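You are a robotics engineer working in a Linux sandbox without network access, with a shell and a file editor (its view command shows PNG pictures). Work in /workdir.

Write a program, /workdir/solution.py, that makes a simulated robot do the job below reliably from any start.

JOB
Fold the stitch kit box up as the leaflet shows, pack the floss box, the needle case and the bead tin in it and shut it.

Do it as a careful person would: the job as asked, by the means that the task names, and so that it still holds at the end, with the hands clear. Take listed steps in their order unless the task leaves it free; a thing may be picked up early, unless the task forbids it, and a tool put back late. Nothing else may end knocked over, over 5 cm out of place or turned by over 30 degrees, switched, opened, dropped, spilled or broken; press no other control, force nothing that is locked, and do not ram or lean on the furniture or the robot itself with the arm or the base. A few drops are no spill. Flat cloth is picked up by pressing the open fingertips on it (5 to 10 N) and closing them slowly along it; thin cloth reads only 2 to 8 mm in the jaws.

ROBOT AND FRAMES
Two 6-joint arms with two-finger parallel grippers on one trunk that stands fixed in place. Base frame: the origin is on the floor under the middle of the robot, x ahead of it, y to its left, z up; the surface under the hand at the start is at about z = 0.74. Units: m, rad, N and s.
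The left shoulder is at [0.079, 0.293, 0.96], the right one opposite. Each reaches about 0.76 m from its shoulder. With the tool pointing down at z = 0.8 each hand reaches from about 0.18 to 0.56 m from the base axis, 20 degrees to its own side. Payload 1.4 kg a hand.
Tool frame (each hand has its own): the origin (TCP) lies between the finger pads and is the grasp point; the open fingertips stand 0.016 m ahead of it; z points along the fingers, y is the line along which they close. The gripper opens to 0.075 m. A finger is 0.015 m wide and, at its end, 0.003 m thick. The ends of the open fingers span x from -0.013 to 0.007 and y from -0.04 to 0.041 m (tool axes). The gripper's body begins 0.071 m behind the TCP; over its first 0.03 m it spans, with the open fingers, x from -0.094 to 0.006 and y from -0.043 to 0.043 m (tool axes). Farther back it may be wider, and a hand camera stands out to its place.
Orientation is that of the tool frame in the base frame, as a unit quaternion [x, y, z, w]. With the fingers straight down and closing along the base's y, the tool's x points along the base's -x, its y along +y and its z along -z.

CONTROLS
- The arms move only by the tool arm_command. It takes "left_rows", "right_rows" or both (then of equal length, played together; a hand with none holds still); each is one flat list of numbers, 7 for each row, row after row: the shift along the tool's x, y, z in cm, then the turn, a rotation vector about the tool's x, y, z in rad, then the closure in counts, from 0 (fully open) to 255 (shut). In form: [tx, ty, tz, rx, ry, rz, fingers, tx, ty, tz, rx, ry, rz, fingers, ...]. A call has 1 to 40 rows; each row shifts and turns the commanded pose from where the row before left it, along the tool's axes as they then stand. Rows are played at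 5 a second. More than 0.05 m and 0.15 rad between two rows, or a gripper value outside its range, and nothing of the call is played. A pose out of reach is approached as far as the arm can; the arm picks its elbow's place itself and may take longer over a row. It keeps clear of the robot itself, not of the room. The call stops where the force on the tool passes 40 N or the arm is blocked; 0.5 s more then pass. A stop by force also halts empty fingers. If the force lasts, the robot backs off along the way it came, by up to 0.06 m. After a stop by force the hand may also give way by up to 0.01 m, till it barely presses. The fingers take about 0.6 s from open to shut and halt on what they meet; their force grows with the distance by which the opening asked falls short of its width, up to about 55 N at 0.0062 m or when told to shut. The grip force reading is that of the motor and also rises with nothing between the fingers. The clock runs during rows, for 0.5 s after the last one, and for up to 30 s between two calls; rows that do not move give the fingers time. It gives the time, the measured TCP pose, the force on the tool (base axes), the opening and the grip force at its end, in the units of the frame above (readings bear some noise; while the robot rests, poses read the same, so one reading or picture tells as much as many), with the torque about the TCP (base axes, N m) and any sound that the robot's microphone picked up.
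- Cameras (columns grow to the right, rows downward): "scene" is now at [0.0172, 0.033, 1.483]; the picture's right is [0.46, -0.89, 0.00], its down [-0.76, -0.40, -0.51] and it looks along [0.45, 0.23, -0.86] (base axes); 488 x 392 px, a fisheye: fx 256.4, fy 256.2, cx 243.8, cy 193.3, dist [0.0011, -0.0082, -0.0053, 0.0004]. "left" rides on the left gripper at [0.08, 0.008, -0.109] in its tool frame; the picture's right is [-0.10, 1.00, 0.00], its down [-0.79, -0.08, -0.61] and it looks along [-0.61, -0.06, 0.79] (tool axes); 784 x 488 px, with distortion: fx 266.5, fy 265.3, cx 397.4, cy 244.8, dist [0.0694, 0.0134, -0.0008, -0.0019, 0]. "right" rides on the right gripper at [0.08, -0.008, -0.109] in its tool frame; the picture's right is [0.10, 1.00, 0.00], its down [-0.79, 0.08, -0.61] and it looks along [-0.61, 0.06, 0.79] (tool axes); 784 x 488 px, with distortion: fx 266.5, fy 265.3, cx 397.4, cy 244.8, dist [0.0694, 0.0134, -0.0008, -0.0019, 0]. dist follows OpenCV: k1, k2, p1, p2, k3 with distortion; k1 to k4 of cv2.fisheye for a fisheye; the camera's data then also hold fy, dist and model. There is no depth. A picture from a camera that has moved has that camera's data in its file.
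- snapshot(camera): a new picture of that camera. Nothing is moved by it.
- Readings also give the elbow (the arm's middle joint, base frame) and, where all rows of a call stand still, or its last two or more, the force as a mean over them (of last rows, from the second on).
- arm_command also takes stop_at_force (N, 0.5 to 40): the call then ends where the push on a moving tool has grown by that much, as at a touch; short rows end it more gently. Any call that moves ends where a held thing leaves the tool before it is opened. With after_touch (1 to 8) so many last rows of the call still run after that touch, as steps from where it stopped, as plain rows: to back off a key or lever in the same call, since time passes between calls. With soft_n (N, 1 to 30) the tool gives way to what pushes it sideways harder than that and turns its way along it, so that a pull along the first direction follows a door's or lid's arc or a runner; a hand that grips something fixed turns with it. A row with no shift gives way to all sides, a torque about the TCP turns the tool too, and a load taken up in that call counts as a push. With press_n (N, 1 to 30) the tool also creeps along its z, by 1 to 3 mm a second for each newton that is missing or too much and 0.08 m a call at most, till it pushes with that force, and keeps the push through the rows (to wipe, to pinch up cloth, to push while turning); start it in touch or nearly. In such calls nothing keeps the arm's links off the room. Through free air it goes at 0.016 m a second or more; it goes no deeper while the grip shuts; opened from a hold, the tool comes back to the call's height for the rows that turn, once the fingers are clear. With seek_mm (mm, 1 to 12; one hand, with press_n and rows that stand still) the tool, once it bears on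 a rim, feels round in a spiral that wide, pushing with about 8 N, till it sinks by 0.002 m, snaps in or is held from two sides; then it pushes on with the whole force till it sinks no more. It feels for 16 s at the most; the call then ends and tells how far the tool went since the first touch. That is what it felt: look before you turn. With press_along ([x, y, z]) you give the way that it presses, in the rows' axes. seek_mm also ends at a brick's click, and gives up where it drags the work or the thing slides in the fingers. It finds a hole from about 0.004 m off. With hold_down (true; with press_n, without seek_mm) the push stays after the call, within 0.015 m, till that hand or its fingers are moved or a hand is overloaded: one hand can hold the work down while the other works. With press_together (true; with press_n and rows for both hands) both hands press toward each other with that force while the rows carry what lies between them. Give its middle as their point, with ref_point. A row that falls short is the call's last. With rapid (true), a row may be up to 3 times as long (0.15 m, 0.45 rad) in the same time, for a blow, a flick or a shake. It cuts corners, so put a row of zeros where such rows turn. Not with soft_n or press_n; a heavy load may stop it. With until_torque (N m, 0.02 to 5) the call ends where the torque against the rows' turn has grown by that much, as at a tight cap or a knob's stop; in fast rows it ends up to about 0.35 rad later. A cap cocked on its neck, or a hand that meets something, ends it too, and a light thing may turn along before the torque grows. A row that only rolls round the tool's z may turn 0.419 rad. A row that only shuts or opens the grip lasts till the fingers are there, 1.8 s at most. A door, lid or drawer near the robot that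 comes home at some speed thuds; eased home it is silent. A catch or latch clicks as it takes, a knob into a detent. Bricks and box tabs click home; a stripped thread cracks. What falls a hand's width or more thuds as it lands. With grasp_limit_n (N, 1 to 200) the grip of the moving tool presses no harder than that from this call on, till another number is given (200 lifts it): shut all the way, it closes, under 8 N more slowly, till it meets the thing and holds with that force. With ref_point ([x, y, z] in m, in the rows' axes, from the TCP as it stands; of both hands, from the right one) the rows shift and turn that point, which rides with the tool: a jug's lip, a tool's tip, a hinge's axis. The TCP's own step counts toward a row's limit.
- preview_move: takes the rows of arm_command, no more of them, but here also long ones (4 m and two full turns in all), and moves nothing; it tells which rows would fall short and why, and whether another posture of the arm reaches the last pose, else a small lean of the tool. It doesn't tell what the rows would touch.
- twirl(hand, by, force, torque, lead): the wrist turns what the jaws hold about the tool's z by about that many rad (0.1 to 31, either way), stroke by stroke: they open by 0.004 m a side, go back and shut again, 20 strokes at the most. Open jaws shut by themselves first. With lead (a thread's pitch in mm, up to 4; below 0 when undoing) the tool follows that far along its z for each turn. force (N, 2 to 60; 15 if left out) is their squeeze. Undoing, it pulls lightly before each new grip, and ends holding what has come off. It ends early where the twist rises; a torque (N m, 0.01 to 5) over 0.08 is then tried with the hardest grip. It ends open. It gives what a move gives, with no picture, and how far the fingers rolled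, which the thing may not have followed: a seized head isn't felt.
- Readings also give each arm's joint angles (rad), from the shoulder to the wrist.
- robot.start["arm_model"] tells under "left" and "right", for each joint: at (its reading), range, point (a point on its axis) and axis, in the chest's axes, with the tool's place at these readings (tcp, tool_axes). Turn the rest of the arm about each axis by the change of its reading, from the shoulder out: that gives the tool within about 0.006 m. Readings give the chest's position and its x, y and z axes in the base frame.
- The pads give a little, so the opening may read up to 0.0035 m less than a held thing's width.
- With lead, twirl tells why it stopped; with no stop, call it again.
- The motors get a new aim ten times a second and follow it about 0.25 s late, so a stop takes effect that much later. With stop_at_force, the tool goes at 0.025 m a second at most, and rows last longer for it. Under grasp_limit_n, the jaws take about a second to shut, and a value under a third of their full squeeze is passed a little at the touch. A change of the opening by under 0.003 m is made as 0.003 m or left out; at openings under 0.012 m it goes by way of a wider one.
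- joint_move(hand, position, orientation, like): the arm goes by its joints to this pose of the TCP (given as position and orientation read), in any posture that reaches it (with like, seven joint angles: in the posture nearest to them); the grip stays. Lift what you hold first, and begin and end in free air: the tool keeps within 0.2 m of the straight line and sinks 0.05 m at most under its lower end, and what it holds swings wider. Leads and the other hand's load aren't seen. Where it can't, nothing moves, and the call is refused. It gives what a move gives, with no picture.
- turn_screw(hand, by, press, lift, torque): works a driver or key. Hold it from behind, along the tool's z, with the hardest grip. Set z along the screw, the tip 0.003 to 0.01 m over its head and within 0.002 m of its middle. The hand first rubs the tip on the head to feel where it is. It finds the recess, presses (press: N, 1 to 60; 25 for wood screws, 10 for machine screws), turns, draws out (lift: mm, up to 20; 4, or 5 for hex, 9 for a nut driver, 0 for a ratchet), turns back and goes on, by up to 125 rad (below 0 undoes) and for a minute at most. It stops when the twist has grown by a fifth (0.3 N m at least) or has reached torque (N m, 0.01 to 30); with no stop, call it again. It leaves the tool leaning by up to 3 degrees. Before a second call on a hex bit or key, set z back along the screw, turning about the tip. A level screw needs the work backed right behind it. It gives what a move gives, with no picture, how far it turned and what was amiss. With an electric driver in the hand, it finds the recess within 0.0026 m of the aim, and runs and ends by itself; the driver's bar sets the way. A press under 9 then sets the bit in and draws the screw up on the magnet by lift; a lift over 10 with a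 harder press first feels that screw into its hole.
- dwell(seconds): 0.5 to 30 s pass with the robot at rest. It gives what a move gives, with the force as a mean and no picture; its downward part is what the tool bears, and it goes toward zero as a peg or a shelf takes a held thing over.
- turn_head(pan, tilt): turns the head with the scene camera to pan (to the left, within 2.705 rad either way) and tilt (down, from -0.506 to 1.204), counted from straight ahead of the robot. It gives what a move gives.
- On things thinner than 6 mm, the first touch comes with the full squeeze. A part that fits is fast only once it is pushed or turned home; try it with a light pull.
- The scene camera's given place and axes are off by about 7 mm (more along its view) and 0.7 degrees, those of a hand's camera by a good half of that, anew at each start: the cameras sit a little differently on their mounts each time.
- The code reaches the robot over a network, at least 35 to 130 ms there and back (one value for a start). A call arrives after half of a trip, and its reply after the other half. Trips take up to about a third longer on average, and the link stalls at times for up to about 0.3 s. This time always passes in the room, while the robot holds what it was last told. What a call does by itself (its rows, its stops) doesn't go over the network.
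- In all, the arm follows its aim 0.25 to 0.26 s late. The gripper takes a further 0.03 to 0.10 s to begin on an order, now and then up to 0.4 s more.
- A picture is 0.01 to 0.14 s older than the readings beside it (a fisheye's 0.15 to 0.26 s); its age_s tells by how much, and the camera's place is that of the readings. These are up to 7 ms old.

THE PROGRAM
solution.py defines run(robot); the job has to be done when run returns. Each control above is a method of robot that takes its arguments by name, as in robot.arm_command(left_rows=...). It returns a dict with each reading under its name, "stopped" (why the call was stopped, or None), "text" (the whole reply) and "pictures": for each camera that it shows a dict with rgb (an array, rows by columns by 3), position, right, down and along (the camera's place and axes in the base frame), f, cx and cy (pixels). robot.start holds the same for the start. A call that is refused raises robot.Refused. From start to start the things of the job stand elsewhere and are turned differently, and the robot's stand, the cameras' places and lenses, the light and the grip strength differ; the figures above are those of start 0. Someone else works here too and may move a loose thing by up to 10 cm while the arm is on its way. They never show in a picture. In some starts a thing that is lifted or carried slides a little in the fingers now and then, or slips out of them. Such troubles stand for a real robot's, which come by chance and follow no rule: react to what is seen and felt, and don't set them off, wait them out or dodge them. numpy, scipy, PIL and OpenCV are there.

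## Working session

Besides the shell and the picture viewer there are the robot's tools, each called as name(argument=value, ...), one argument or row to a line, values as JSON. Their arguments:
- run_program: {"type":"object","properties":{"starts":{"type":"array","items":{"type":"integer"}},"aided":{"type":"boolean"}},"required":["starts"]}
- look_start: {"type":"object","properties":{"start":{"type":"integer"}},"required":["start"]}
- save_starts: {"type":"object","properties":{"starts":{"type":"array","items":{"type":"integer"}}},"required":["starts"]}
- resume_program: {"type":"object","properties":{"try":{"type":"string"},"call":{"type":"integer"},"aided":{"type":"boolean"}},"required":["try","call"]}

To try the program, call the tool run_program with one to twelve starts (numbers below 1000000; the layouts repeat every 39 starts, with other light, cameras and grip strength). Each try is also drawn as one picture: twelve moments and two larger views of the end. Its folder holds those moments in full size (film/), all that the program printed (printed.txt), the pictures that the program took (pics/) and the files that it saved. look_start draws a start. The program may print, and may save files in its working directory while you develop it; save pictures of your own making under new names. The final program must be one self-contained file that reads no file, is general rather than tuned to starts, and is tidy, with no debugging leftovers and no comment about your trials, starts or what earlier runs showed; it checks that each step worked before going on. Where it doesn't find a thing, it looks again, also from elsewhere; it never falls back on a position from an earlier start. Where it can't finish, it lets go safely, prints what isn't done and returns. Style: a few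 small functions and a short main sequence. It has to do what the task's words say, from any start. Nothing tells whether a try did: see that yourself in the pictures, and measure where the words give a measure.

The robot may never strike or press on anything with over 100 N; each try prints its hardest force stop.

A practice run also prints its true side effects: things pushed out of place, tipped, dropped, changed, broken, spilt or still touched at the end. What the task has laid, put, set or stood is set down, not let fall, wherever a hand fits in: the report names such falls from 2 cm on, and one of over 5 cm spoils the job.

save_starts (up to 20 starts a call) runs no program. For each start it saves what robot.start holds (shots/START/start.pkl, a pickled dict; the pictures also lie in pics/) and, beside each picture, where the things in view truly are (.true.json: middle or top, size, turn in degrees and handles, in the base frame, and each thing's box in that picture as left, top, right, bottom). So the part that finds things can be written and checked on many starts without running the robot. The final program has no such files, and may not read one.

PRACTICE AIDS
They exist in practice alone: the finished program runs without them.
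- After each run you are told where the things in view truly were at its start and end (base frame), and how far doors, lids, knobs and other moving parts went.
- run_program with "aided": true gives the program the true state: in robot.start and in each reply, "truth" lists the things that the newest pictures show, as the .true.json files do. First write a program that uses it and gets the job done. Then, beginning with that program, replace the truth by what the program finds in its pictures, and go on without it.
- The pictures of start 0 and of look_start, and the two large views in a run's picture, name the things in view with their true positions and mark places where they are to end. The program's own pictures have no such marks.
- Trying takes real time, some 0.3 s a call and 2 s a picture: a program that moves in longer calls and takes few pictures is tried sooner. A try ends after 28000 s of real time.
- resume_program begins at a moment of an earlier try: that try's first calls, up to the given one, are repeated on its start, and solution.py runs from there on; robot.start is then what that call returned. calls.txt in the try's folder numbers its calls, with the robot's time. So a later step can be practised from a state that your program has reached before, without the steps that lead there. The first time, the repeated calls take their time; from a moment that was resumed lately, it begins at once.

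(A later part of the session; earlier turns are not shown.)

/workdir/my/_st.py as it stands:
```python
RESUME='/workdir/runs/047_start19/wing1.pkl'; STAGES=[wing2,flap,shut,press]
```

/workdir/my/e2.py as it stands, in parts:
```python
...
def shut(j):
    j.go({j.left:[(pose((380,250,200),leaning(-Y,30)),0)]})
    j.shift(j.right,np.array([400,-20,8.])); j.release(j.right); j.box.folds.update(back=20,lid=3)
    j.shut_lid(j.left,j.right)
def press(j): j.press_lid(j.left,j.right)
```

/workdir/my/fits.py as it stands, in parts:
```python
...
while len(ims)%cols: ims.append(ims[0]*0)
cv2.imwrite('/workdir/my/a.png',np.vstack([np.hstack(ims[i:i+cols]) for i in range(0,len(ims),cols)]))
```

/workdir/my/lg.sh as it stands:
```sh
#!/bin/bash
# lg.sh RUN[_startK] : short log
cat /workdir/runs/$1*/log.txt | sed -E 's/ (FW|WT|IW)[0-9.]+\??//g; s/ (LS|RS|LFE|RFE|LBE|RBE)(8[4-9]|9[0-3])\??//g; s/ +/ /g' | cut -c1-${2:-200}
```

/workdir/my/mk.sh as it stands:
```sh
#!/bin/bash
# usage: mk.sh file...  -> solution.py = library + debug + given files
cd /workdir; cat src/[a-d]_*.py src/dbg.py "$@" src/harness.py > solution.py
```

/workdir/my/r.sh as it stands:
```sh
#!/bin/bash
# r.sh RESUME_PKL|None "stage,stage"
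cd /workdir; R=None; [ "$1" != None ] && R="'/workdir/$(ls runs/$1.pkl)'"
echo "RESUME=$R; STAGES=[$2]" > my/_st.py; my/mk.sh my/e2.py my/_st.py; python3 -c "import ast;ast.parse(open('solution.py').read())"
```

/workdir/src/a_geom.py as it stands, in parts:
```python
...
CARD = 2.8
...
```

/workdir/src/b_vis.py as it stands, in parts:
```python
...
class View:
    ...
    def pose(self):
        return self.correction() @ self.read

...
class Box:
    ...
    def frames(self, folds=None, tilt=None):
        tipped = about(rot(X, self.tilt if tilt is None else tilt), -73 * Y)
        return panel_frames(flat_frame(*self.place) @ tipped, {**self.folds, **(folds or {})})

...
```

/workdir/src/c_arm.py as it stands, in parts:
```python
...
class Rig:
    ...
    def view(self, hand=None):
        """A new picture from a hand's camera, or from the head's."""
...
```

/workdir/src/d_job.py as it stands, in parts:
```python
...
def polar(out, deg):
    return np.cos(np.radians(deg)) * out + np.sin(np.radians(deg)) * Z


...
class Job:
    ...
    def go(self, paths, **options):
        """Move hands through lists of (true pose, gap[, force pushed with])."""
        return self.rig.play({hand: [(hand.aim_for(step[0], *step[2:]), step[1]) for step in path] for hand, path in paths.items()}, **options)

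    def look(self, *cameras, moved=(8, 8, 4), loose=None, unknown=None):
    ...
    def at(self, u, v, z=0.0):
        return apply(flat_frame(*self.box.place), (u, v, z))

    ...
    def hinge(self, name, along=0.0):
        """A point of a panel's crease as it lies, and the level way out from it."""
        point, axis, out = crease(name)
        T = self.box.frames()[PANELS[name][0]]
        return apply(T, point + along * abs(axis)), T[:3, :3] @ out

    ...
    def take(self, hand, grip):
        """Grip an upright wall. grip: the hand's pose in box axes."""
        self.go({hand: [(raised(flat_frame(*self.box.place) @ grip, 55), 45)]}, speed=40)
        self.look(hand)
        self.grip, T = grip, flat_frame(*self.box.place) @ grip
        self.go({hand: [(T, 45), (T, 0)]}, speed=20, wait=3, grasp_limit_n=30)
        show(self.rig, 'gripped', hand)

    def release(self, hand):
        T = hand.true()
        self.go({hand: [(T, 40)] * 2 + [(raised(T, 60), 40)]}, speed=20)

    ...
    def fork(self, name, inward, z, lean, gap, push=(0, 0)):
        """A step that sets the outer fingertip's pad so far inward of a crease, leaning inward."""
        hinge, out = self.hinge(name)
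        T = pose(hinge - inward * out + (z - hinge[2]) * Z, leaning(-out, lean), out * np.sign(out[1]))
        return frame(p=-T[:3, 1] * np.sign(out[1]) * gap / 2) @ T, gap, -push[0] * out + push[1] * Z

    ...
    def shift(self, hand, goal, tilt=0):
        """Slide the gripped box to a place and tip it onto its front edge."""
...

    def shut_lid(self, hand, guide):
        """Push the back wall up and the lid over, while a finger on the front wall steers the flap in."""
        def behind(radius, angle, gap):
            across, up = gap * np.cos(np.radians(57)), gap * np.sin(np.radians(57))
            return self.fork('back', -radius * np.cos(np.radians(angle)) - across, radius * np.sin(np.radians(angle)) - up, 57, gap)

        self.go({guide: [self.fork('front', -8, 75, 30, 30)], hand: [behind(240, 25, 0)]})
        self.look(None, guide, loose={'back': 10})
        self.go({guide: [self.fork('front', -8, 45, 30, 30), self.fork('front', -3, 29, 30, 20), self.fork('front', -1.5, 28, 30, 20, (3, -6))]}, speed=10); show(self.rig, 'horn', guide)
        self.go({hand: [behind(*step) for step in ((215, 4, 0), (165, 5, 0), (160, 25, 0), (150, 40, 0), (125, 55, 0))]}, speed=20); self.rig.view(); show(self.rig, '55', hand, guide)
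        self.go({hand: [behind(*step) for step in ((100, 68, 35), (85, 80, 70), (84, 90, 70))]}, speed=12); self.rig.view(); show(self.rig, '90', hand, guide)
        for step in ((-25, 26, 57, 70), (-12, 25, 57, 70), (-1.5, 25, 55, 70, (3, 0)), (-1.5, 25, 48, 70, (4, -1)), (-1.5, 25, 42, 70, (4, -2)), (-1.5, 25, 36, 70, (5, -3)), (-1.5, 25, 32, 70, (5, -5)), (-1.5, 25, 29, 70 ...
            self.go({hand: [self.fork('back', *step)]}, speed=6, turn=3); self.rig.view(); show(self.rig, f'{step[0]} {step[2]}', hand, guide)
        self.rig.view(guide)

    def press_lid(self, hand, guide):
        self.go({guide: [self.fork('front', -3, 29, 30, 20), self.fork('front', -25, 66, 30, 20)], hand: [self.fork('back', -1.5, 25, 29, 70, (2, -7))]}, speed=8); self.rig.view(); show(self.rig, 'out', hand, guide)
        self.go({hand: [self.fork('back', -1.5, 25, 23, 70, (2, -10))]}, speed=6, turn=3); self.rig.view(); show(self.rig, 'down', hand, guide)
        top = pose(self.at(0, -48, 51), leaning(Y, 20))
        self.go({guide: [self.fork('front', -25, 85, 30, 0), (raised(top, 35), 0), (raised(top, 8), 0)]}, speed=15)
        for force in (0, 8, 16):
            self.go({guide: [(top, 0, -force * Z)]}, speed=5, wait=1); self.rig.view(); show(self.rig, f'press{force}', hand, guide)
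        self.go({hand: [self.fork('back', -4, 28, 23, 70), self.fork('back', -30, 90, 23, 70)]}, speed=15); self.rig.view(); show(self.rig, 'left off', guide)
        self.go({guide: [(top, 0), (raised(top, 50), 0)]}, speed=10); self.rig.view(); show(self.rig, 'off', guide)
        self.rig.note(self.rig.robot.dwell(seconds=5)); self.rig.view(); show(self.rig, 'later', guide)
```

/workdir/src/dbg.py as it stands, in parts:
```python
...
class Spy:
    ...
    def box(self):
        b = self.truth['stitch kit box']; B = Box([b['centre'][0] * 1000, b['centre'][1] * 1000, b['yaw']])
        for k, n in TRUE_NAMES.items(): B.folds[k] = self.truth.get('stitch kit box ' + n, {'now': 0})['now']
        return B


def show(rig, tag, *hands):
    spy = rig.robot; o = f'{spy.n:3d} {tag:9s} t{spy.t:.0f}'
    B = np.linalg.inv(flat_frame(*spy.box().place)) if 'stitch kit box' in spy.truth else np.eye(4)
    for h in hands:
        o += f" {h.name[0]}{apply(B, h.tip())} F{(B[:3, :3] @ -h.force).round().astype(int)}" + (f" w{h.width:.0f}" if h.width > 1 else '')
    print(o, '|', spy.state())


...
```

```bash
cd /workdir; cat > my/pics.py <<'E'
import sys,glob,cv2,numpy as np
# pics.py RUN cols n1 n2 ... : program pictures by call number (scene ones are cropped)
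a=sys.argv[1].split(':'); d=glob.glob(f'/workdir/runs/{int(a[0]):03d}_start'+(a[1] if len(a)>1 else '*'))[0]
cols=int(sys.argv[2]); W={1:784,2:700,3:500,4:380}[cols]; ims=[]
for n in sys.argv[3:]:
    for f in sorted(glob.glob(f'{d}/pics/{int(n):03d}_*.png')):
        im=cv2.imread(f)
        im=im[130:280,130:370] if 'scene' in f else cv2.rotate(im,cv2.ROTATE_180)
        im=cv2.resize(im,(W,W*488//784),interpolation=cv2.INTER_CUBIC if 'scene' in f else cv2.INTER_AREA); cv2.putText(im,f.split('/')[-1][:-4],(5,18),0,0.6,(0,255,255),2); ims.append(im)
while len(ims)%cols: ims.append(ims[0]*0)
cv2.imwrite('/workdir/my/a.png',np.vstack([np.hstack(ims[i:i+cols]) for i in range(0,len(ims),cols)]))
E
ls runs/048_start19/pics | grep png | tail -32 | tr '\n' ' '; tail -50 runs/048_start19/calls.txt | cut -c1-60 | head -30
```

```text
250_scene.png 252_scene.png 254_scene.png 257_scene.png 261_scene.png 262_left.png 265_scene.png 267_scene.png 269_scene.png 271_scene.png 274_scene.png 279_scene.png 280_right.png 284_scene.png 286_scene.png 288_scene.png 290_scene.png 292_scene.png 294_scene.png 296_scene.png 298_scene.png 300_scene.png 302_scene.png 303_right.png 305_scene.png 307_scene.png 311_scene.png 313_scene.png 315_scene.png 317_scene.png 319_scene.png 321_scene.png 229 422.3 s dwell
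230 425.5 s arm_command
231 425.6 s snapshot
232 428.1 s arm_command
233 429.6 s arm_command
234 431.4 s arm_command
235 433.1 s arm_command
236 433.1 s snapshot
237 433.3 s snapshot
238 436.3 s arm_command
239 437.0 s arm_command
240 441.5 s arm_command
241 441.6 s snapshot
242 443.9 s arm_command
243 444.0 s snapshot
244 445.3 s arm_command
245 445.4 s snapshot
246 446.6 s arm_command
247 446.6 s snapshot
248 448.3 s arm_command
249 448.4 s snapshot
250 449.7 s arm_command
251 449.7 s snapshot
252 451.1 s arm_command
253 451.2 s snapshot
254 452.9 s arm_command
255 452.9 s snapshot
256 454.0 s arm_command
257 454.0 s snapshot
258 455.1 s arm_command
```

```bash
cd /workdir; python3 my/pics.py 48 3 280 284 290 294 298 302 303 305 321
```

```text
(no output)
```

View /workdir/my/a.png

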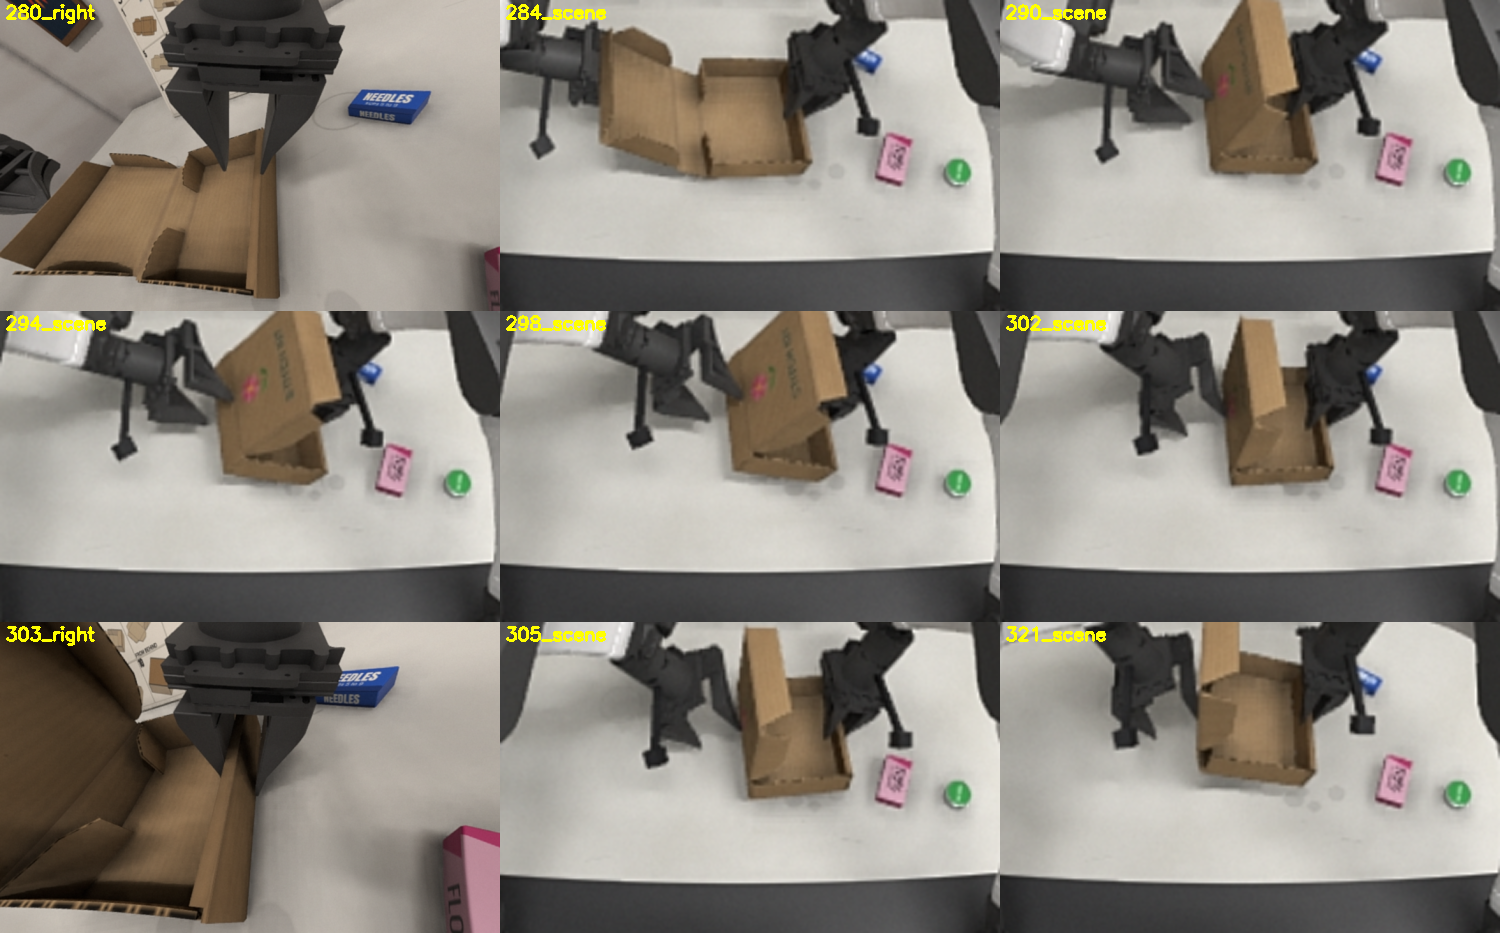

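```bash
cd /workdir; python3 - <<'E'
import cv2,numpy as np
a=cv2.rotate(cv2.imread('runs/048_start19/pics/303_right.png'),cv2.ROTATE_180)
a=np.clip(255*(a/255.)**0.6,0,255).astype(np.uint8)
b=cv2.imread('runs/048_start19/pics/321_scene.png')[130:260,200:330]
b=cv2.resize(b,(488,488),interpolation=cv2.INTER_CUBIC)
cv2.imwrite('my/a.png',np.hstack([a,b]))
E
grep -i "back ear\|lid middle\|back wall" runs/048_start19/printed.txt | head -3 | cut -c1-200; ls runs/048_start19/pics | grep -c true
```

```text
0
```

View /workdir/my/a.png

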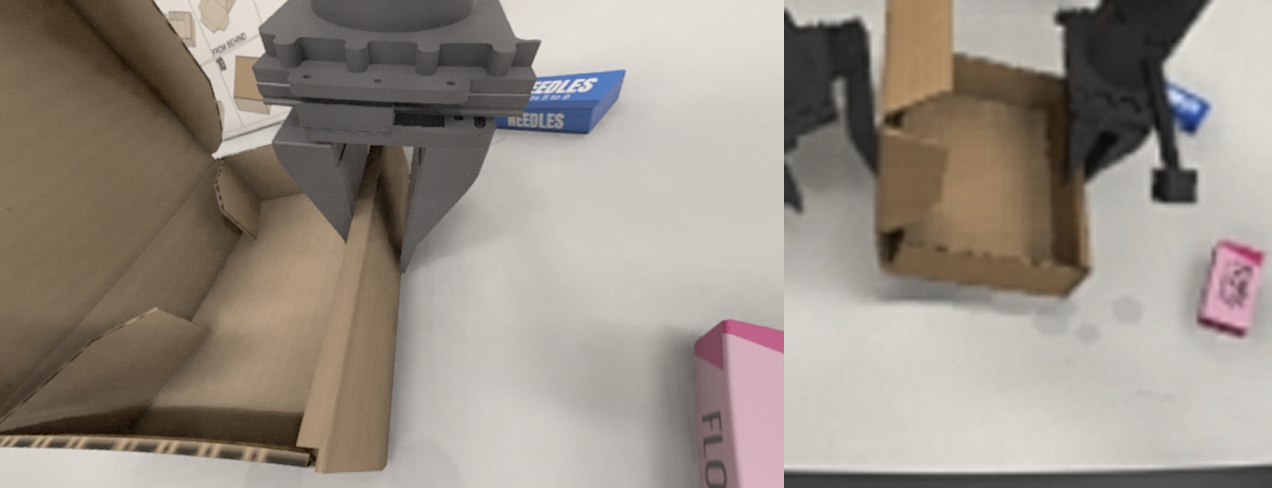

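```bash
cd /workdir; python3 - <<'E'
p='/workdir/src/d_job.py'; s=open(p).read()
a=s.index('    def shut_lid'); b=s.index('    def press_lid')
s=s[:a]+'''    def shut_lid(self, hand, guide):
        """Push the back wall up and the lid over, while a finger on the front wall steers the flap in."""
        def behind(back, lid, reach, gap, push=(0, 0)):
            upper = 48 * polar(Y, back) + reach * polar(Y, back + lid) + 2 * polar(Y, back + lid - 90)
            _, v, z = upper - gap * polar(Y, 123)
            return self.fork('back', -v, z + CARD / 2, 57, gap, push)

        out = self.hinge('back')[1]
        held = self.box.frames()['base'] @ self.grip
        self.go({hand: [behind(25, 0, 190, 0)]})
        self.look(None, guide, loose={'back': 10})
        self.go({hand: [behind(b, 0, s, 0) for b, s in ((4, 165), (5, 117), (25, 112), (40, 102), (55, 77))]}, speed=20); self.rig.view(); show(self.rig, '55', hand, guide)
        self.go({hand: [behind(70, 0, 67, 35), behind(85, 0, 65, 70), behind(90, 0, 65, 70, (1, 0))], guide: [(held, 0, -4 * Z + out)]}, speed=12); self.rig.view(); show(self.rig, '90', hand, guide)
        for step in ((15, 60), (30, 52)):
            self.go({hand: [behind(90, *step, 70, (3, -2))], guide: [(held, 0, -4 * Z + 3 * out)]}, speed=8); self.rig.view(); show(self.rig, f'lid{step[0]}', hand, guide)
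        self.go({guide: [self.fork('front', -1.5, 18, 0, 24, (3, 0))] * 2 + [self.fork('front', -1.5, 38, 30, 20, (3, 0))]}, speed=8, turn=5); self.rig.view(); show(self.rig, 'horn', hand, guide)
        self.go({hand: [behind(90, 45, 46, 70, (3, -3))]}, speed=6); self.rig.view(); show(self.rig, 'lid45', hand, guide)
        for step in ((-1.5, 25, 55, 70, (3, -3)), (-1.5, 25, 48, 70, (4, -3)), (-1.5, 25, 42, 70, (4, -3)), (-1.5, 25, 36, 70, (5, -4)), (-1.5, 25, 32, 70, (5, -5)), (-1.5, 25, 29, 70, (5, -7))):
            self.go({hand: [self.fork('back', *step)], guide: [self.fork('front', -1.5, 38, 30, 20, (step[4][0], 0))]}, speed=6, turn=3); self.rig.view(); show(self.rig, f'{step[0]} {step[2]}', hand, guide)
        self.rig.view(guide)

'''+s[b:]
s=s.replace("self.go({guide: [self.fork('front', -3, 29, 30, 20), self.fork('front', -25, 66, 30, 20)]","self.go({guide: [self.fork('front', -3, 38, 30, 20), self.fork('front', -20, 66, 30, 20)]")
open(p,'w').write(s)
p='/workdir/my/e2.py'; s=open(p).read()
s=s.replace("j.shift(j.right,np.array([400,-20,8.])); j.release(j.right); j.box","j.shift(j.right,np.array([400,-20,8.])); j.box")
open(p,'w').write(s)
E
my/r.sh 048_start19/flap shut
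```

```text
(no output)
```

resume_program(
  try="048_start19",
  call=231,
  aided=true,
)

```text
start 19: the program ran to its end; ended at 454 s after 31 calls; force stops 0; side effects: hw box front is still touched; hw box inner is still touched; hw box lid is still touched; hw box flap is still touched; picture: runs/049_start19/film.png
truly, at the start (base frame, m): stitch kit box middle [0.433, 0.048, 0.741], turned -1.0 degrees; floss box middle [0.342, -0.232, 0.75], turned 161.0 degrees; stitch kit box inside top [0.433, 0.05, 0.743], turned -1.0 degrees; needle case middle [0.529, -0.203, 0.748], turned -123.0 degrees; bead tin middle [0.316, -0.334, 0.749], turned -19.0 degrees; stitch kit box left side middle [0.322, 0.049, 0.741], turned to 0.0 degrees (shut 90.0, open 0.0); stitch kit box left front ear middle [0.321, -0.049, 0.741], turned to -0.0 degrees (shut 90.0, open 0.0); stitch kit box left back ear middle [0.323, 0.144, 0.741], turned to 0.0 degrees (shut 90.0, open 0.0); stitch kit box front wall middle [0.432, -0.048, 0.741], turned to -0.0 degrees (shut 90.0, open 0.0); stitch kit box wall top middle [0.432, -0.075, 0.741], turned to -0.0 degrees (shut 90.0, open 0.0); stitch kit box back wall middle [0.434, 0.144, 0.741], turned to -0.0 degrees (shut 90.0, open 0.0); stitch kit box inner wall middle [0.432, -0.102, 0.741], turned to 0.0 degrees (shut 90.0, open 0.0); stitch kit box left lid wing middle [0.334, 0.238, 0.741], turned to 0.0 degrees (shut 90.0, open 0.0); stitch kit box lid middle [0.435, 0.234, 0.741], turned to 0.0 degrees (shut 90.0, open 0.0); stitch kit box right side middle [0.544, 0.047, 0.741], turned to 0.0 degrees (shut 90.0, open 0.0); stitch kit box right front ear middle [0.543, -0.051, 0.741], turned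 to -0.0 degrees (shut 90.0, open 0.0)
truly, at the end (base frame, m): stitch kit box middle [0.426, -0.041, 0.744], turned 9.0 degrees; floss box middle [0.342, -0.232, 0.75], turned 161.0 degrees; stitch kit box inside top [0.426, -0.039, 0.746], turned 9.0 degrees; needle case middle [0.529, -0.203, 0.748], turned -123.0 degrees; bead tin middle [0.316, -0.334, 0.749], turned -19.0 degrees; stitch kit box front wall middle [0.438, -0.111, 0.77], turned to 89.4 degrees (shut 90.0, open 0.0); stitch kit box inner wall middle [0.437, -0.104, 0.771], turned to 94.1 degrees (shut 90.0, open 0.0); stitch kit box wall top middle [0.438, -0.107, 0.794], turned to 85.0 degrees (shut 90.0, open 0.0); stitch kit box back wall middle [0.415, 0.03, 0.767], turned to 91.3 degrees (shut 90.0, open 0.0); stitch kit box left back ear middle [0.357, 0.008, 0.767], turned to 109.8 degrees (shut 90.0, open 0.0); stitch kit box lid middle [0.424, -0.02, 0.834], turned to 49.8 degrees (shut 90.0, open 0.0); stitch kit box right back ear middle [0.478, 0.028, 0.766], turned to 110.2 degrees (shut 90.0, open 0.0); stitch kit box lid flap middle [0.436, -0.087, 0.866], turned to 70.2 degrees (shut 90.0, open 0.0); stitch kit box left side middle [0.341, -0.054, 0.77], turned to 90.5 degrees (shut 90.0, open 0.0); stitch kit box left lid wing middle [0.346, -0.047, 0.823], turned to 92.1 degrees (shut 90.0, open 0.0); stitch kit box right side middle [0.512, -0.026, 0.767], turned to 89.1 degrees (shut 90.0, open 0.0)
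truly, parts that move: stitch kit box left side turns from 90 (shut) to 0 (open) degrees: 0 at the start, 0 to 90.5 on the way, 90.5 at the end; stitch kit box left front ear turns from 90 (shut) to 0 (open) degrees: -0 at the start, -0 to 89.7 on the way, 89.6 at the end; stitch kit box left back ear turns from 90 (shut) to 0 (open) degrees: 0 at the start, 0 to 109.8 on the way, 109.8 at the end; stitch kit box front wall turns from 90 (shut) to 0 (open) degrees: -0 at the start, -0 to 90.2 on the way, 89.4 at the end; stitch kit box wall top turns from 90 (shut) to 0 (open) degrees: -0 at the start, -0 to 86.3 on the way, 85 at the end; stitch kit box back wall turns from 90 (shut) to 0 (open) degrees: -0 at the start, -0 to 91.4 on the way, 91.3 at the end; stitch kit box inner wall turns from 90 (shut) to 0 (open) degrees: 0 at the start, 0 to 94.7 on the way, 94.1 at the end; stitch kit box left lid wing turns from 90 (shut) to 0 (open) degrees: 0 at the start, -0.8 to 155.1 on the way, 92.1 at the end
```

```bash
cd /workdir; my/lg.sh 049; ls runs/049_start19/pics | grep png | tail -16 | tr '\n' ' '
```

```text
===== shut
233 shifted t430 r[-19.1 -72.8 13.4] F[-4 -3 -6] w9 | box[401. -10. 2.] 7 t0 BW24 LID5? FL73 LLW92? RLW90
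236 look n422 place[401.2 -12.9 6.9] BW24 h[-0.2 1.2 -6.2 0.1 -0. 0.1] r[-1.4 0.1 -2.3 0.3 -1.6 -3.9] | box[401. -10. 2.] 7 t0 BW24? LID5 FL73 LLW92 RLW90?
238 55 t436 l[ 1.7 146.7 100.8] F[-4 -2 0] r[-20.2 -72.4 15.3] F[-3 -2 -3] w9 | box[402. -11. 2.] 7 t0 BW48 LID9 FL73 LLW92 RLW90
240 90 t438 l[ 2.5 92.2 88.6] F[-1 -1 0] w70 r[-19.9 -71. 15.5] F[-2 -1 -4] w9 | box[401. -11. 4.] 7 t2 BW80 LID12 FL73? LLW92 RLW90
242 lid15 t439 l[ 1. 74.7 77.1] F[-1 -2 -1] w70 r[-20.8 -69.5 15.4] F[-1 2 -4] w9 | box[401. -11. 4.] 7 t2 BW89 LID12 FL73? LLW92 RLW90
244 lid30 t440 l[ 1. 66.5 65.3] F[ 2 -4 -4] w70 r[-20.8 -69.5 15.4] F[-2 2 -3] w9 | box[401. -11. 4.] 7 t2 BW90 LID21 FL73? LLW92 RLW90
 >>245 stopped in row 11 (right hand): the held thing left the tool; the commanded pose is now the measured one
247 horn t445 l[-8.9 69.1 65.6] F[-2 -4 -3] w70 r[-17.4 -64.1 31.8] F[-1 4 4] w19 | box[412. -13. 24.] 8 t11 BW91 LID20 FL73? LLW92 RLW90?
249 lid45 t447 l[-9.3 71.5 54.5] F[ 1 -8 -5] w70 r[-17.5 -63. 30.7] F[0 5 4] w20 | box[415. -19. 18.] 8 t8 BW91 LID26 FL73? LLW92 RLW90?
251 -1.5 55 t448 l[-10.4 68.8 50.6] F[ 1 -6 -3] w70 r[-16.5 -62.7 30.3] F[-1 5 4] w20 | box[414. -20. 16.] 8 t8 BW91 LID42 FL73 LLW92 RLW90?
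253 -1.5 48 t449 l[-12.7 73.1 48.3] F[ 1 -10 -3] w70 r[-16.7 -61.8 29.9] F[-1 7 0] w20 | box[417. -26. 14.] 8 t6 BW91 LID45 FL71 LBE100 LLW92 RBE101 RLW90?
255 -1.5 42 t450 l[-15. 79.4 44.1] F[ 1 -10 -3] w70 r[-16.7 -60.6 27.6] F[-1 9 0] w21 | box[419. -32. 9.] 8 t4 BW91 LID46 FL70 LBE107 LLW92 RBE108 RLW90?
257 -1.5 36 t451 l[-15.5 82.5 44.3] F[ 1 -15 -6] w70 r[-18.4 -59.6 26.8] F[ 3 11 1] w21 | box[421. -35. 7.] 9 t4 BW91 LID46 FL69 LBE110 LLW92 RBE110 RLW90?
259 -1.5 32 t452 l[-17.2 85.2 44.8] F[ 2 -14 -9] w70 r[-17. -59.3 25.4] F[ 2 11 0] w21 | box[423. -38. 6.] 9 t3 BW91 LID46 FL70 LBE110 LLW92 RBE110 RLW90?
261 -1.5 29 t453 l[-18.7 87.3 42.4] F[ 2 -14 -11] w70 r[-18. -58.6 24.5] F[ 2 11 1] w21 | box[426. -41. 4.] 9 t2 BW91 LID50 FL70 LBE110 LLW92 RBE110 RLW90?
##### shut call 262 t453 None box[426. -41. 4.] 9 t2 BW91 LID50 FL70 LBE110 LLW92 RBE110 RLW90?
279_scene.png 283_scene.png 284_right.png 286_scene.png 288_scene.png 290_scene.png 292_scene.png 295_scene.png 297_scene.png 299_scene.png 301_scene.png 303_scene.png 305_scene.png 307_scene.png 309_scene.png 310_right.png 
```

```bash
cd /workdir; python3 my/pics.py 49 2 292 299 309 310
```

```text
(no output)
```

View /workdir/my/a.png

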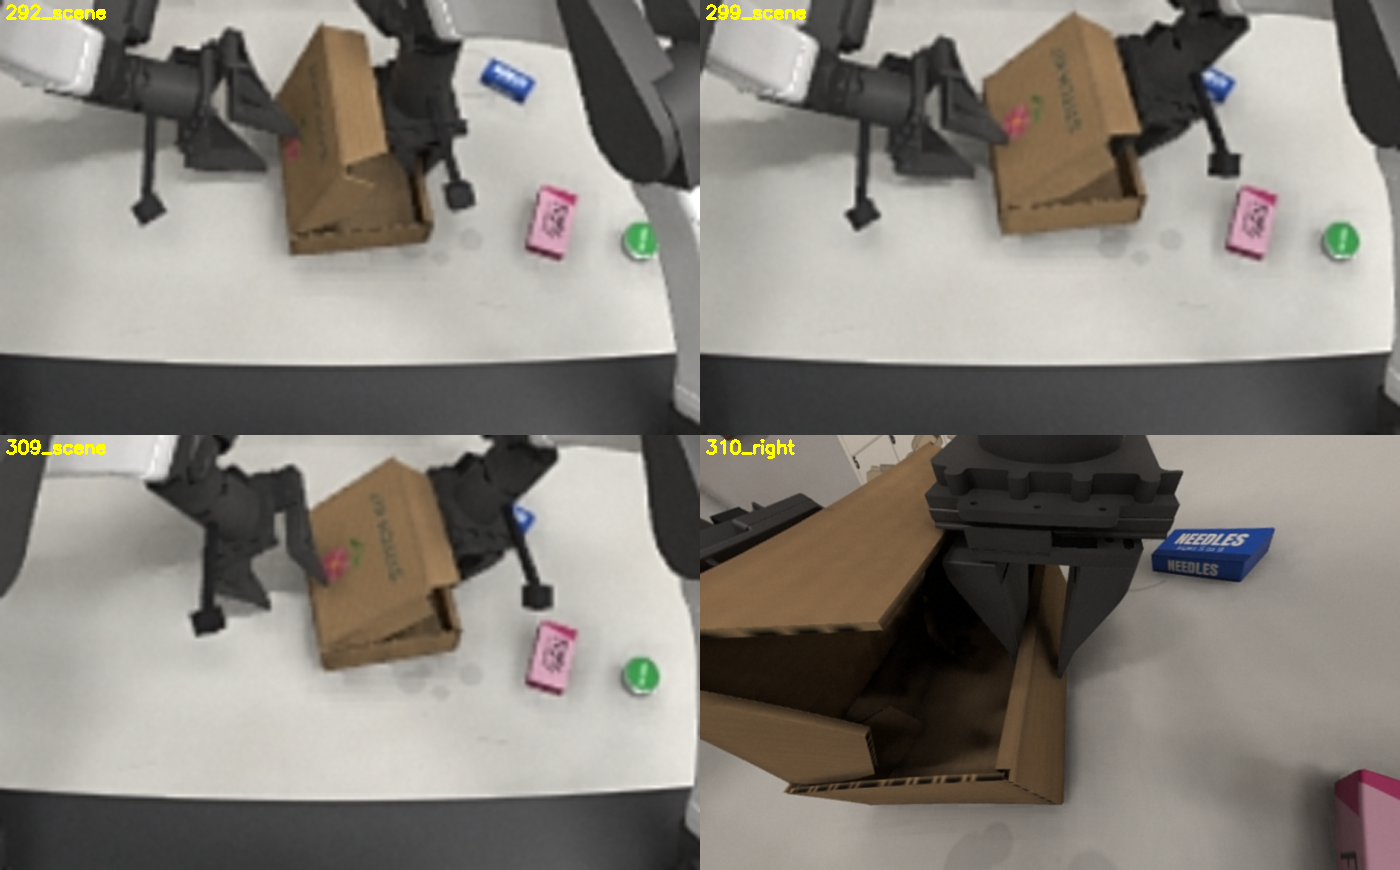

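```bash
cd /workdir; python3 - <<'E'
p='/workdir/src/d_job.py'; s=open(p).read()
a=s.index("        for step in ((15, 60), (30, 52)):"); b=s.index('        top = pose(self.at(0, -48, 51)')
s=s[:a]+'''        for step in ((12, 62), (26, 60)):
            self.go({hand: [behind(90, *step, 74, (3, -2))], guide: [(held, 0, -4 * Z + 3 * out)]}, speed=8); self.rig.view(); show(self.rig, f'lid{step[0]}', hand, guide)
        self.go({guide: [self.fork('front', -1.5, 35, 0, 23, (3, -1))] * 2 + [self.fork('front', -1.5, 36, 42, 23, (3, -1))]}, speed=8, turn=5); self.rig.view(); show(self.rig, 'horn', hand, guide)
        for step in ((-1.5, 32, 57, 74, (3, -3)), (-1.5, 32, 50, 74, (3, -3)), (-1.5, 32, 43, 74, (3, -3)), (-1.5, 32, 37, 74, (4, -4)), (-1.5, 32, 32, 74, (4, -5)), (-1.5, 32, 27, 74, (4, -6))):
            self.go({hand: [self.fork('back', *step)], guide: [self.fork('front', -1.5, 36, 42, 23, (step[4][0], -1))]}, speed=6, turn=3); self.rig.view(); show(self.rig, f'{step[0]} {step[2]}', hand, guide)
        self.rig.view(guide)

    def press_lid(self, hand, guide):
        self.go({guide: [self.fork('front', -3, 38, 42, 23), self.fork('front', -25, 62, 42, 23)], hand: [self.fork('back', -1.5, 32, 27, 74, (1, -6))]}, speed=8); self.rig.view(); show(self.rig, 'out', hand, guide)
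        self.go({hand: [self.fork('back', -1.5, 32, 15, 74, (1, -8))]}, speed=6, turn=3); self.rig.view(); show(self.rig, 'down', hand, guide)
'''+s[b:]
s=s.replace("self.fork('back', -4, 28, 23, 70), self.fork('back', -30, 90, 23, 70)","self.fork('back', -4, 34, 15, 74), self.fork('back', -30, 90, 15, 74)")
s=s.replace("behind(85, 0, 65, 70), behind(90, 0, 65, 70, (1, 0))","behind(85, 0, 62, 74), behind(90, 0, 62, 74, (1, 0))")
open(p,'w').write(s)
p='/workdir/my/e2.py'; s=open(p).read()
s=s.replace("j.box.folds.update(back=20,lid=3)\n","j.box.folds.update(back=20,lid=3); j.release(j.right); j.take(j.right,pose((0,-68,35)))\n")
open(p,'w').write(s)
E
my/r.sh 048_start19/flap shut,press
```

```text
(no output)
```

resume_program(
  try="048_start19",
  call=231,
  aided=true,
)

```text
start 19: the program ran to its end; ended at 481 s after 49 calls; force stops 0; side effects: hw box lid is still touched; picture: runs/050_start19/film.png
truly, at the start (base frame, m): stitch kit box middle [0.433, 0.048, 0.741], turned -1.0 degrees; floss box middle [0.342, -0.232, 0.75], turned 161.0 degrees; stitch kit box inside top [0.433, 0.05, 0.743], turned -1.0 degrees; needle case middle [0.529, -0.203, 0.748], turned -123.0 degrees; bead tin middle [0.316, -0.334, 0.749], turned -19.0 degrees; stitch kit box left side middle [0.322, 0.049, 0.741], turned to 0.0 degrees (shut 90.0, open 0.0); stitch kit box left front ear middle [0.321, -0.049, 0.741], turned to -0.0 degrees (shut 90.0, open 0.0); stitch kit box left back ear middle [0.323, 0.144, 0.741], turned to 0.0 degrees (shut 90.0, open 0.0); stitch kit box front wall middle [0.432, -0.048, 0.741], turned to -0.0 degrees (shut 90.0, open 0.0); stitch kit box wall top middle [0.432, -0.075, 0.741], turned to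 -0.0 degrees (shut 90.0, open 0.0); stitch kit box back wall middle [0.434, 0.144, 0.741], turned to -0.0 degrees (shut 90.0, open 0.0); stitch kit box inner wall middle [0.432, -0.102, 0.741], turned to 0.0 degrees (shut 90.0, open 0.0); stitch kit box left lid wing middle [0.334, 0.238, 0.741], turned to 0.0 degrees (shut 90.0, open 0.0); stitch kit box lid middle [0.435, 0.234, 0.741], turned to 0.0 degrees (shut 90.0, open 0.0); stitch kit box right side middle [0.544, 0.047, 0.741], turned to 0.0 degrees (shut 90.0, open 0.0); stitch kit box right front ear middle [0.543, -0.051, 0.741], turned to -0.0 degrees (shut 90.0, open 0.0)
truly, at the end (base frame, m): stitch kit box middle [0.405, -0.006, 0.741], turned 4.0 degrees; floss box middle [0.342, -0.232, 0.75], turned 161.0 degrees; stitch kit box inside top [0.405, -0.004, 0.743], turned 4.0 degrees; needle case middle [0.529, -0.203, 0.748], turned -123.0 degrees; bead tin middle [0.316, -0.334, 0.749], turned -19.0 degrees; stitch kit box lid middle [0.402, 0.028, 0.834], turned to 59.3 degrees (shut 90.0, open 0.0); stitch kit box wall top middle [0.41, -0.074, 0.79], turned to 85.3 degrees (shut 90.0, open 0.0); stitch kit box lid flap middle [0.406, -0.022, 0.899], turned to -42.7 degrees (shut 90.0, open 0.0); stitch kit box inner wall middle [0.41, -0.07, 0.766], turned to 93.8 degrees (shut 90.0, open 0.0); stitch kit box front wall middle [0.411, -0.077, 0.766], turned to 89.4 degrees (shut 90.0, open 0.0); stitch kit box back wall middle [0.399, 0.071, 0.765], turned to 77.6 degrees (shut 90.0, open 0.0); stitch kit box left lid wing middle [0.322, 0.007, 0.823], turned to 91.6 degrees (shut 90.0, open 0.0); stitch kit box right lid wing middle [0.485, 0.019, 0.823], turned to 89.9 degrees (shut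 90.0, open 0.0); stitch kit box left front ear middle [0.353, -0.078, 0.765], turned to 89.6 degrees (shut 90.0, open 0.0); stitch kit box left back ear middle [0.34, 0.058, 0.765], turned to 88.9 degrees (shut 90.0, open 0.0); stitch kit box right back ear middle [0.459, 0.068, 0.766], turned to 88.8 degrees (shut 90.0, open 0.0)
truly, parts that move: stitch kit box left side turns from 90 (shut) to 0 (open) degrees: 0 at the start, 0 to 90.5 on the way, 90.4 at the end; stitch kit box left front ear turns from 90 (shut) to 0 (open) degrees: -0 at the start, -0 to 90 on the way, 89.6 at the end; stitch kit box left back ear turns from 90 (shut) to 0 (open) degrees: 0 at the start, 0 to 90.1 on the way, 88.9 at the end; stitch kit box front wall turns from 90 (shut) to 0 (open) degrees: -0 at the start, -0 to 90.5 on the way, 89.4 at the end; stitch kit box wall top turns from 90 (shut) to 0 (open) degrees: -0 at the start, -0 to 86 on the way, 85.3 at the end; stitch kit box back wall turns from 90 (shut) to 0 (open) degrees: -0 at the start, -0 to 90.6 on the way, 77.6 at the end; stitch kit box inner wall turns from 90 (shut) to 0 (open) degrees: 0 at the start, 0 to 95.2 on the way, 93.8 at the end; stitch kit box left lid wing turns from 90 (shut) to 0 (open) degrees: 0 at the start, 0 to 92.1 on the way, 91.6 at the end
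```

```bash
cd /workdir; my/lg.sh 050; ls runs/050_start19/pics | grep png | tail -22 | tr '\n' ' '
```

```text
===== shut
233 shifted t430 r[-19.1 -72.3 13.4] F[-5 -3 -7] w9 | box[401. -11. 2.] 7 t0 BW24 LID5 FL73 LLW92? RLW90
236 look n185 place[400.3 -17.7 8.5] r[-1.1 -2.4 -2.4 -0.1 -2.5 -2.3] | box[401. -11. 1.] 7 t0 BW23? LID5 FL73 LLW92? RLW90
237 gripped t437 r[ -0.3 -74. 32.8] F[1 0 0] w9 | box[401. -12. 2.] 7 t0 BW23 LID5? FL73 LLW92? RLW90
240 look n420 place[401.4 -14.9 7.2] BW23 h[-0.2 1.2 -6.2 0.1 -0. 0.1] r[-0.7 -0.8 -2.7 0.2 -2. -4. ] | box[401. -12. 2.] 7 t0 BW23? LID5 FL73 LLW92 RLW90?
242 55 t443 l[ 0.7 146.6 101.5] F[-3 -2 -1] r[ -0.5 -72.2 32.2] F[-1 0 0] w9 | box[402. -13. 2.] 7 t0 BW49 LID9 FL73 LLW92 RLW90
244 90 t445 l[ 3.3 92.8 83.6] F[ 6 -2 -2] w74 r[ 0.1 -70.9 31.7] F[-1 1 -5] w9 | box[401. -13. 2.] 7 t1 BW81 LID12 FL73 LLW92 RLW90
246 lid12 t446 l[ 2.9 78.1 78. ] F[ 1 -1 -1] w74 r[ -0.6 -69.4 31.9] F[-1 2 -2] w9 | box[400. -13. 2.] 8 t0 BW89 LID12 FL73? LLW92 RLW90
248 lid26 t447 l[ 2.7 65.2 73. ] F[ 0 -3 -1] w74 r[ -0.7 -70.5 31.9] F[-1 2 -3] w9 | box[400. -12. 2.] 8 t1 BW90 LID20 FL73? LLW92 RLW90
250 horn t450 l[-1.7 65.3 73. ] F[ 1 -2 -2] w74 r[ 0.4 -65. 38.2] F[-3 0 3] w23 | box[401. -12. 6.] 5 t3 BW90 LID20 FL73? LLW92 RLW90
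252 -1.5 57 t452 l[-0.8 55.5 57.4] F[ 2 -4 -2] w74 r[ 0.6 -63.6 38. ] F[0 2 0] w24 | box[401. -14. 3.] 6 t1 BW90 LID37 FL73 LLW92 RLW90
254 -1.5 50 t453 l[-0.4 52.5 51.5] F[ 2 -3 0] w74 r[ 0.6 -63.7 37.9] F[-1 2 1] w23 | box[401. -14. 2.] 6 t0 BW90 LID49 FL73 LLW92 RLW90
256 -1.5 43 t455 l[-1.6 49. 50.4] F[-5 -1 2] w74 r[ 0.9 -63. 37.9] F[-1 2 0] w23 | box[402. -15. 2.] 5 t0 BW90 LID57 FL73 LLW92 RLW90
258 -1.5 37 t456 l[-2.2 50. 52.1] F[ 4 -6 -3] w74 r[ 1.6 -63. 37.2] F[1 4 0] w23 | box[402. -17. 1.] 5 t0 BW91 LID58 FL73 LLW92 RLW90
260 -1.5 32 t457 l[-1.9 52.7 54. ] F[-3 -8 -6] w74 r[ 0.8 -62.4 36.8] F[1 6 1] w23 | box[403. -20. 1.] 6 t0 BW91 LID58 FL72 LLW92 RLW90
262 -1.5 27 t458 l[-2.4 54.4 56.2] F[ 5 -10 -9] w74 r[ 1. -62.9 35.5] F[1 6 0] w23 | box[404. -23. 1.] 6 t0 BW91 LID58 FL72 LLW92 RLW90
##### shut call 263 t458 None box[404. -23. 1.] 6 t0 BW91 LID58 FL73 LLW92 RLW90
===== press
265 out t461 l[-1.2 54.6 51.5] F[ 2 -4 -7] w74 r[ -3.1 -83. 58.3] F[4 1 3] w23 | box[404. -25. 1.] 6 t0 BW90 LID63 FL42 LLW92 RLW90
267 down t462 l[-0.9 52.6 38.4] F[ 7 -6 -7] w74 r[ -3.4 -87.6 56.7] F[0 2 3] w23 | box[404. -26. 1.] 6 t0 BW90 LID85 FL-46 LLW92 RLW90
270 press0 t466 l[-2.8 48.2 33. ] F[ 0 -2 -5] w74 r[ -2.3 -62.7 56.8] F[ 0 3 -4] | box[405. -15. 1.] 5 t0 BW88 LID95 FL-99 LLW92 RLW90
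272 press8 t468 l[-2.7 48.1 32.9] F[ 1 -3 -5] w74 r[ -3.3 -66.5 48.2] F[ 0 3 -11] | box[405. -15. 1.] 5 t0 BW88 LID95 FL-88 LLW92 RLW90
274 press16 t470 l[-2.7 48.1 32.8] F[ 1 -3 -5] w74 r[ -3.2 -67.1 46.7] F[ 1 4 -19] | box[405. -15. 1.] 5 t0 BW88 LID95 FL-88 LLW92 RLW90
276 left off t473 r[ -3.1 -66.9 46.6] F[ 2 4 -18] | box[405. -15. 1.] 5 t0 BW88 LID96 FL-88 LLW92 RLW90?
278 off t476 r[ -5. -60.5 94.8] F[1 1 1] | box[405. -5. 1.] 5 t0 BW78 LID59 FL-43 LLW92 RLW90
280 later t481 r[ -3.7 -59.5 94.9] F[0 0 2] | box[405. -6. 1.] 4 t0 BW78 LID59 FL-43 LLW92 RLW90
##### press call 280 t481 None box[405. -6. 1.] 4 t0 BW78 LID59 FL-43 LLW92 RLW90
288_scene.png 289_right.png 291_scene.png 293_scene.png 295_scene.png 297_scene.png 299_scene.png 301_scene.png 303_scene.png 305_scene.png 307_scene.png 309_scene.png 311_scene.png 312_right.png 314_scene.png 316_scene.png 319_scene.png 321_scene.png 323_scene.png 325_scene.png 327_scene.png 329_scene.png 
```

```bash
cd /workdir; python3 - <<'E'
p='/workdir/src/d_job.py'; s=open(p).read()
a=s.index("        for step in ((-1.5, 32, 57, 74, (3, -3))"); b=s.index("        self.go({hand: [self.fork('back', -1.5, 32, 15")
s=s[:a]+'''        for lean, down, steep, gap in ((57, 3, 42, 23), (50, 3, 42, 23), (43, 3, 42, 23), (43, 3, 28, 21), (43, 3, 17, 19), (37, 4, 17, 19), (32, 5, 17, 19), (26, 6, 17, 19)):
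            self.go({hand: [self.fork('back', -1.5, 32, lean, 74, (3, -down))], guide: [self.fork('front', -1.5, 36, steep, gap, (3, -1))]}, speed=6, turn=3); self.rig.view(); show(self.rig, f'{lean} {steep}', hand, guide)
        self.rig.view(guide)

    def press_lid(self, hand, guide):
        self.go({guide: [self.fork('front', -3, 38, 17, 19), self.fork('front', -12, 62, 17, 19), self.fork('front', -25, 66, 25, 19)], hand: [self.fork('back', -1.5, 32, 26, 74, (1, -6))]}, speed=8); self.rig.view(); show(self.rig, 'out', hand, guide)
'''+s[b:]
s=s.replace("self.fork('front', -25, 85, 30, 0)","self.fork('front', -25, 85, 25, 0)")
open(p,'w').write(s)
E
my/r.sh 048_start19/flap shut,press
```

```text
(no output)
```

resume_program(
  try="048_start19",
  call=231,
  aided=true,
)

```text
start 19: the program ran to its end; ended at 486 s after 53 calls; force stops 0; side effects: hw box lid is still touched; picture: runs/051_start19/film.png
truly, at the start (base frame, m): stitch kit box middle [0.433, 0.048, 0.741], turned -1.0 degrees; floss box middle [0.342, -0.232, 0.75], turned 161.0 degrees; stitch kit box inside top [0.433, 0.05, 0.743], turned -1.0 degrees; needle case middle [0.529, -0.203, 0.748], turned -123.0 degrees; bead tin middle [0.316, -0.334, 0.749], turned -19.0 degrees; stitch kit box left side middle [0.322, 0.049, 0.741], turned to 0.0 degrees (shut 90.0, open 0.0); stitch kit box left front ear middle [0.321, -0.049, 0.741], turned to -0.0 degrees (shut 90.0, open 0.0); stitch kit box left back ear middle [0.323, 0.144, 0.741], turned to 0.0 degrees (shut 90.0, open 0.0); stitch kit box front wall middle [0.432, -0.048, 0.741], turned to -0.0 degrees (shut 90.0, open 0.0); stitch kit box wall top middle [0.432, -0.075, 0.741], turned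 to -0.0 degrees (shut 90.0, open 0.0); stitch kit box back wall middle [0.434, 0.144, 0.741], turned to -0.0 degrees (shut 90.0, open 0.0); stitch kit box inner wall middle [0.432, -0.102, 0.741], turned to 0.0 degrees (shut 90.0, open 0.0); stitch kit box left lid wing middle [0.334, 0.238, 0.741], turned to 0.0 degrees (shut 90.0, open 0.0); stitch kit box lid middle [0.435, 0.234, 0.741], turned to 0.0 degrees (shut 90.0, open 0.0); stitch kit box right side middle [0.544, 0.047, 0.741], turned to 0.0 degrees (shut 90.0, open 0.0); stitch kit box right front ear middle [0.543, -0.051, 0.741], turned to -0.0 degrees (shut 90.0, open 0.0)
truly, at the end (base frame, m): stitch kit box middle [0.403, -0.032, 0.741], turned 6.0 degrees; floss box middle [0.342, -0.232, 0.75], turned 161.0 degrees; stitch kit box inside top [0.403, -0.03, 0.743], turned 6.0 degrees; needle case middle [0.529, -0.203, 0.748], turned -123.0 degrees; bead tin middle [0.316, -0.334, 0.749], turned -19.0 degrees; stitch kit box lid flap middle [0.409, -0.093, 0.853], turned to -15.9 degrees (shut 90.0, open 0.0); stitch kit box lid middle [0.402, -0.017, 0.815], turned to 72.5 degrees (shut 90.0, open 0.0); stitch kit box wall top middle [0.41, -0.1, 0.79], turned to 84.2 degrees (shut 90.0, open 0.0); stitch kit box back wall middle [0.396, 0.042, 0.766], turned to 84.8 degrees (shut 90.0, open 0.0); stitch kit box inner wall middle [0.41, -0.096, 0.767], turned to 94.9 degrees (shut 90.0, open 0.0); stitch kit box front wall middle [0.41, -0.103, 0.766], turned to 89.4 degrees (shut 90.0, open 0.0); stitch kit box left lid wing middle [0.322, -0.035, 0.8], turned to 91.7 degrees (shut 90.0, open 0.0); stitch kit box right lid wing middle [0.484, -0.019, 0.8], turned to 89.9 degrees (shut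 90.0, open 0.0); stitch kit box right back ear middle [0.456, 0.042, 0.766], turned to 89.2 degrees (shut 90.0, open 0.0); stitch kit box left front ear middle [0.353, -0.105, 0.765], turned to 89.6 degrees (shut 90.0, open 0.0); stitch kit box left back ear middle [0.337, 0.031, 0.765], turned to 89.3 degrees (shut 90.0, open 0.0)
truly, parts that move: stitch kit box left side turns from 90 (shut) to 0 (open) degrees: 0 at the start, 0 to 90.5 on the way, 90.4 at the end; stitch kit box left front ear turns from 90 (shut) to 0 (open) degrees: -0 at the start, -0 to 89.7 on the way, 89.6 at the end; stitch kit box left back ear turns from 90 (shut) to 0 (open) degrees: 0 at the start, 0 to 90.1 on the way, 89.3 at the end; stitch kit box front wall turns from 90 (shut) to 0 (open) degrees: -0 at the start, -0 to 90.1 on the way, 89.4 at the end; stitch kit box wall top turns from 90 (shut) to 0 (open) degrees: -0 at the start, -0 to 86 on the way, 84.2 at the end; stitch kit box back wall turns from 90 (shut) to 0 (open) degrees: -0 at the start, -0 to 90.5 on the way, 84.8 at the end; stitch kit box inner wall turns from 90 (shut) to 0 (open) degrees: 0 at the start, 0 to 95.4 on the way, 94.9 at the end; stitch kit box left lid wing turns from 90 (shut) to 0 (open) degrees: 0 at the start, 0 to 92.1 on the way, 91.7 at the end
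```

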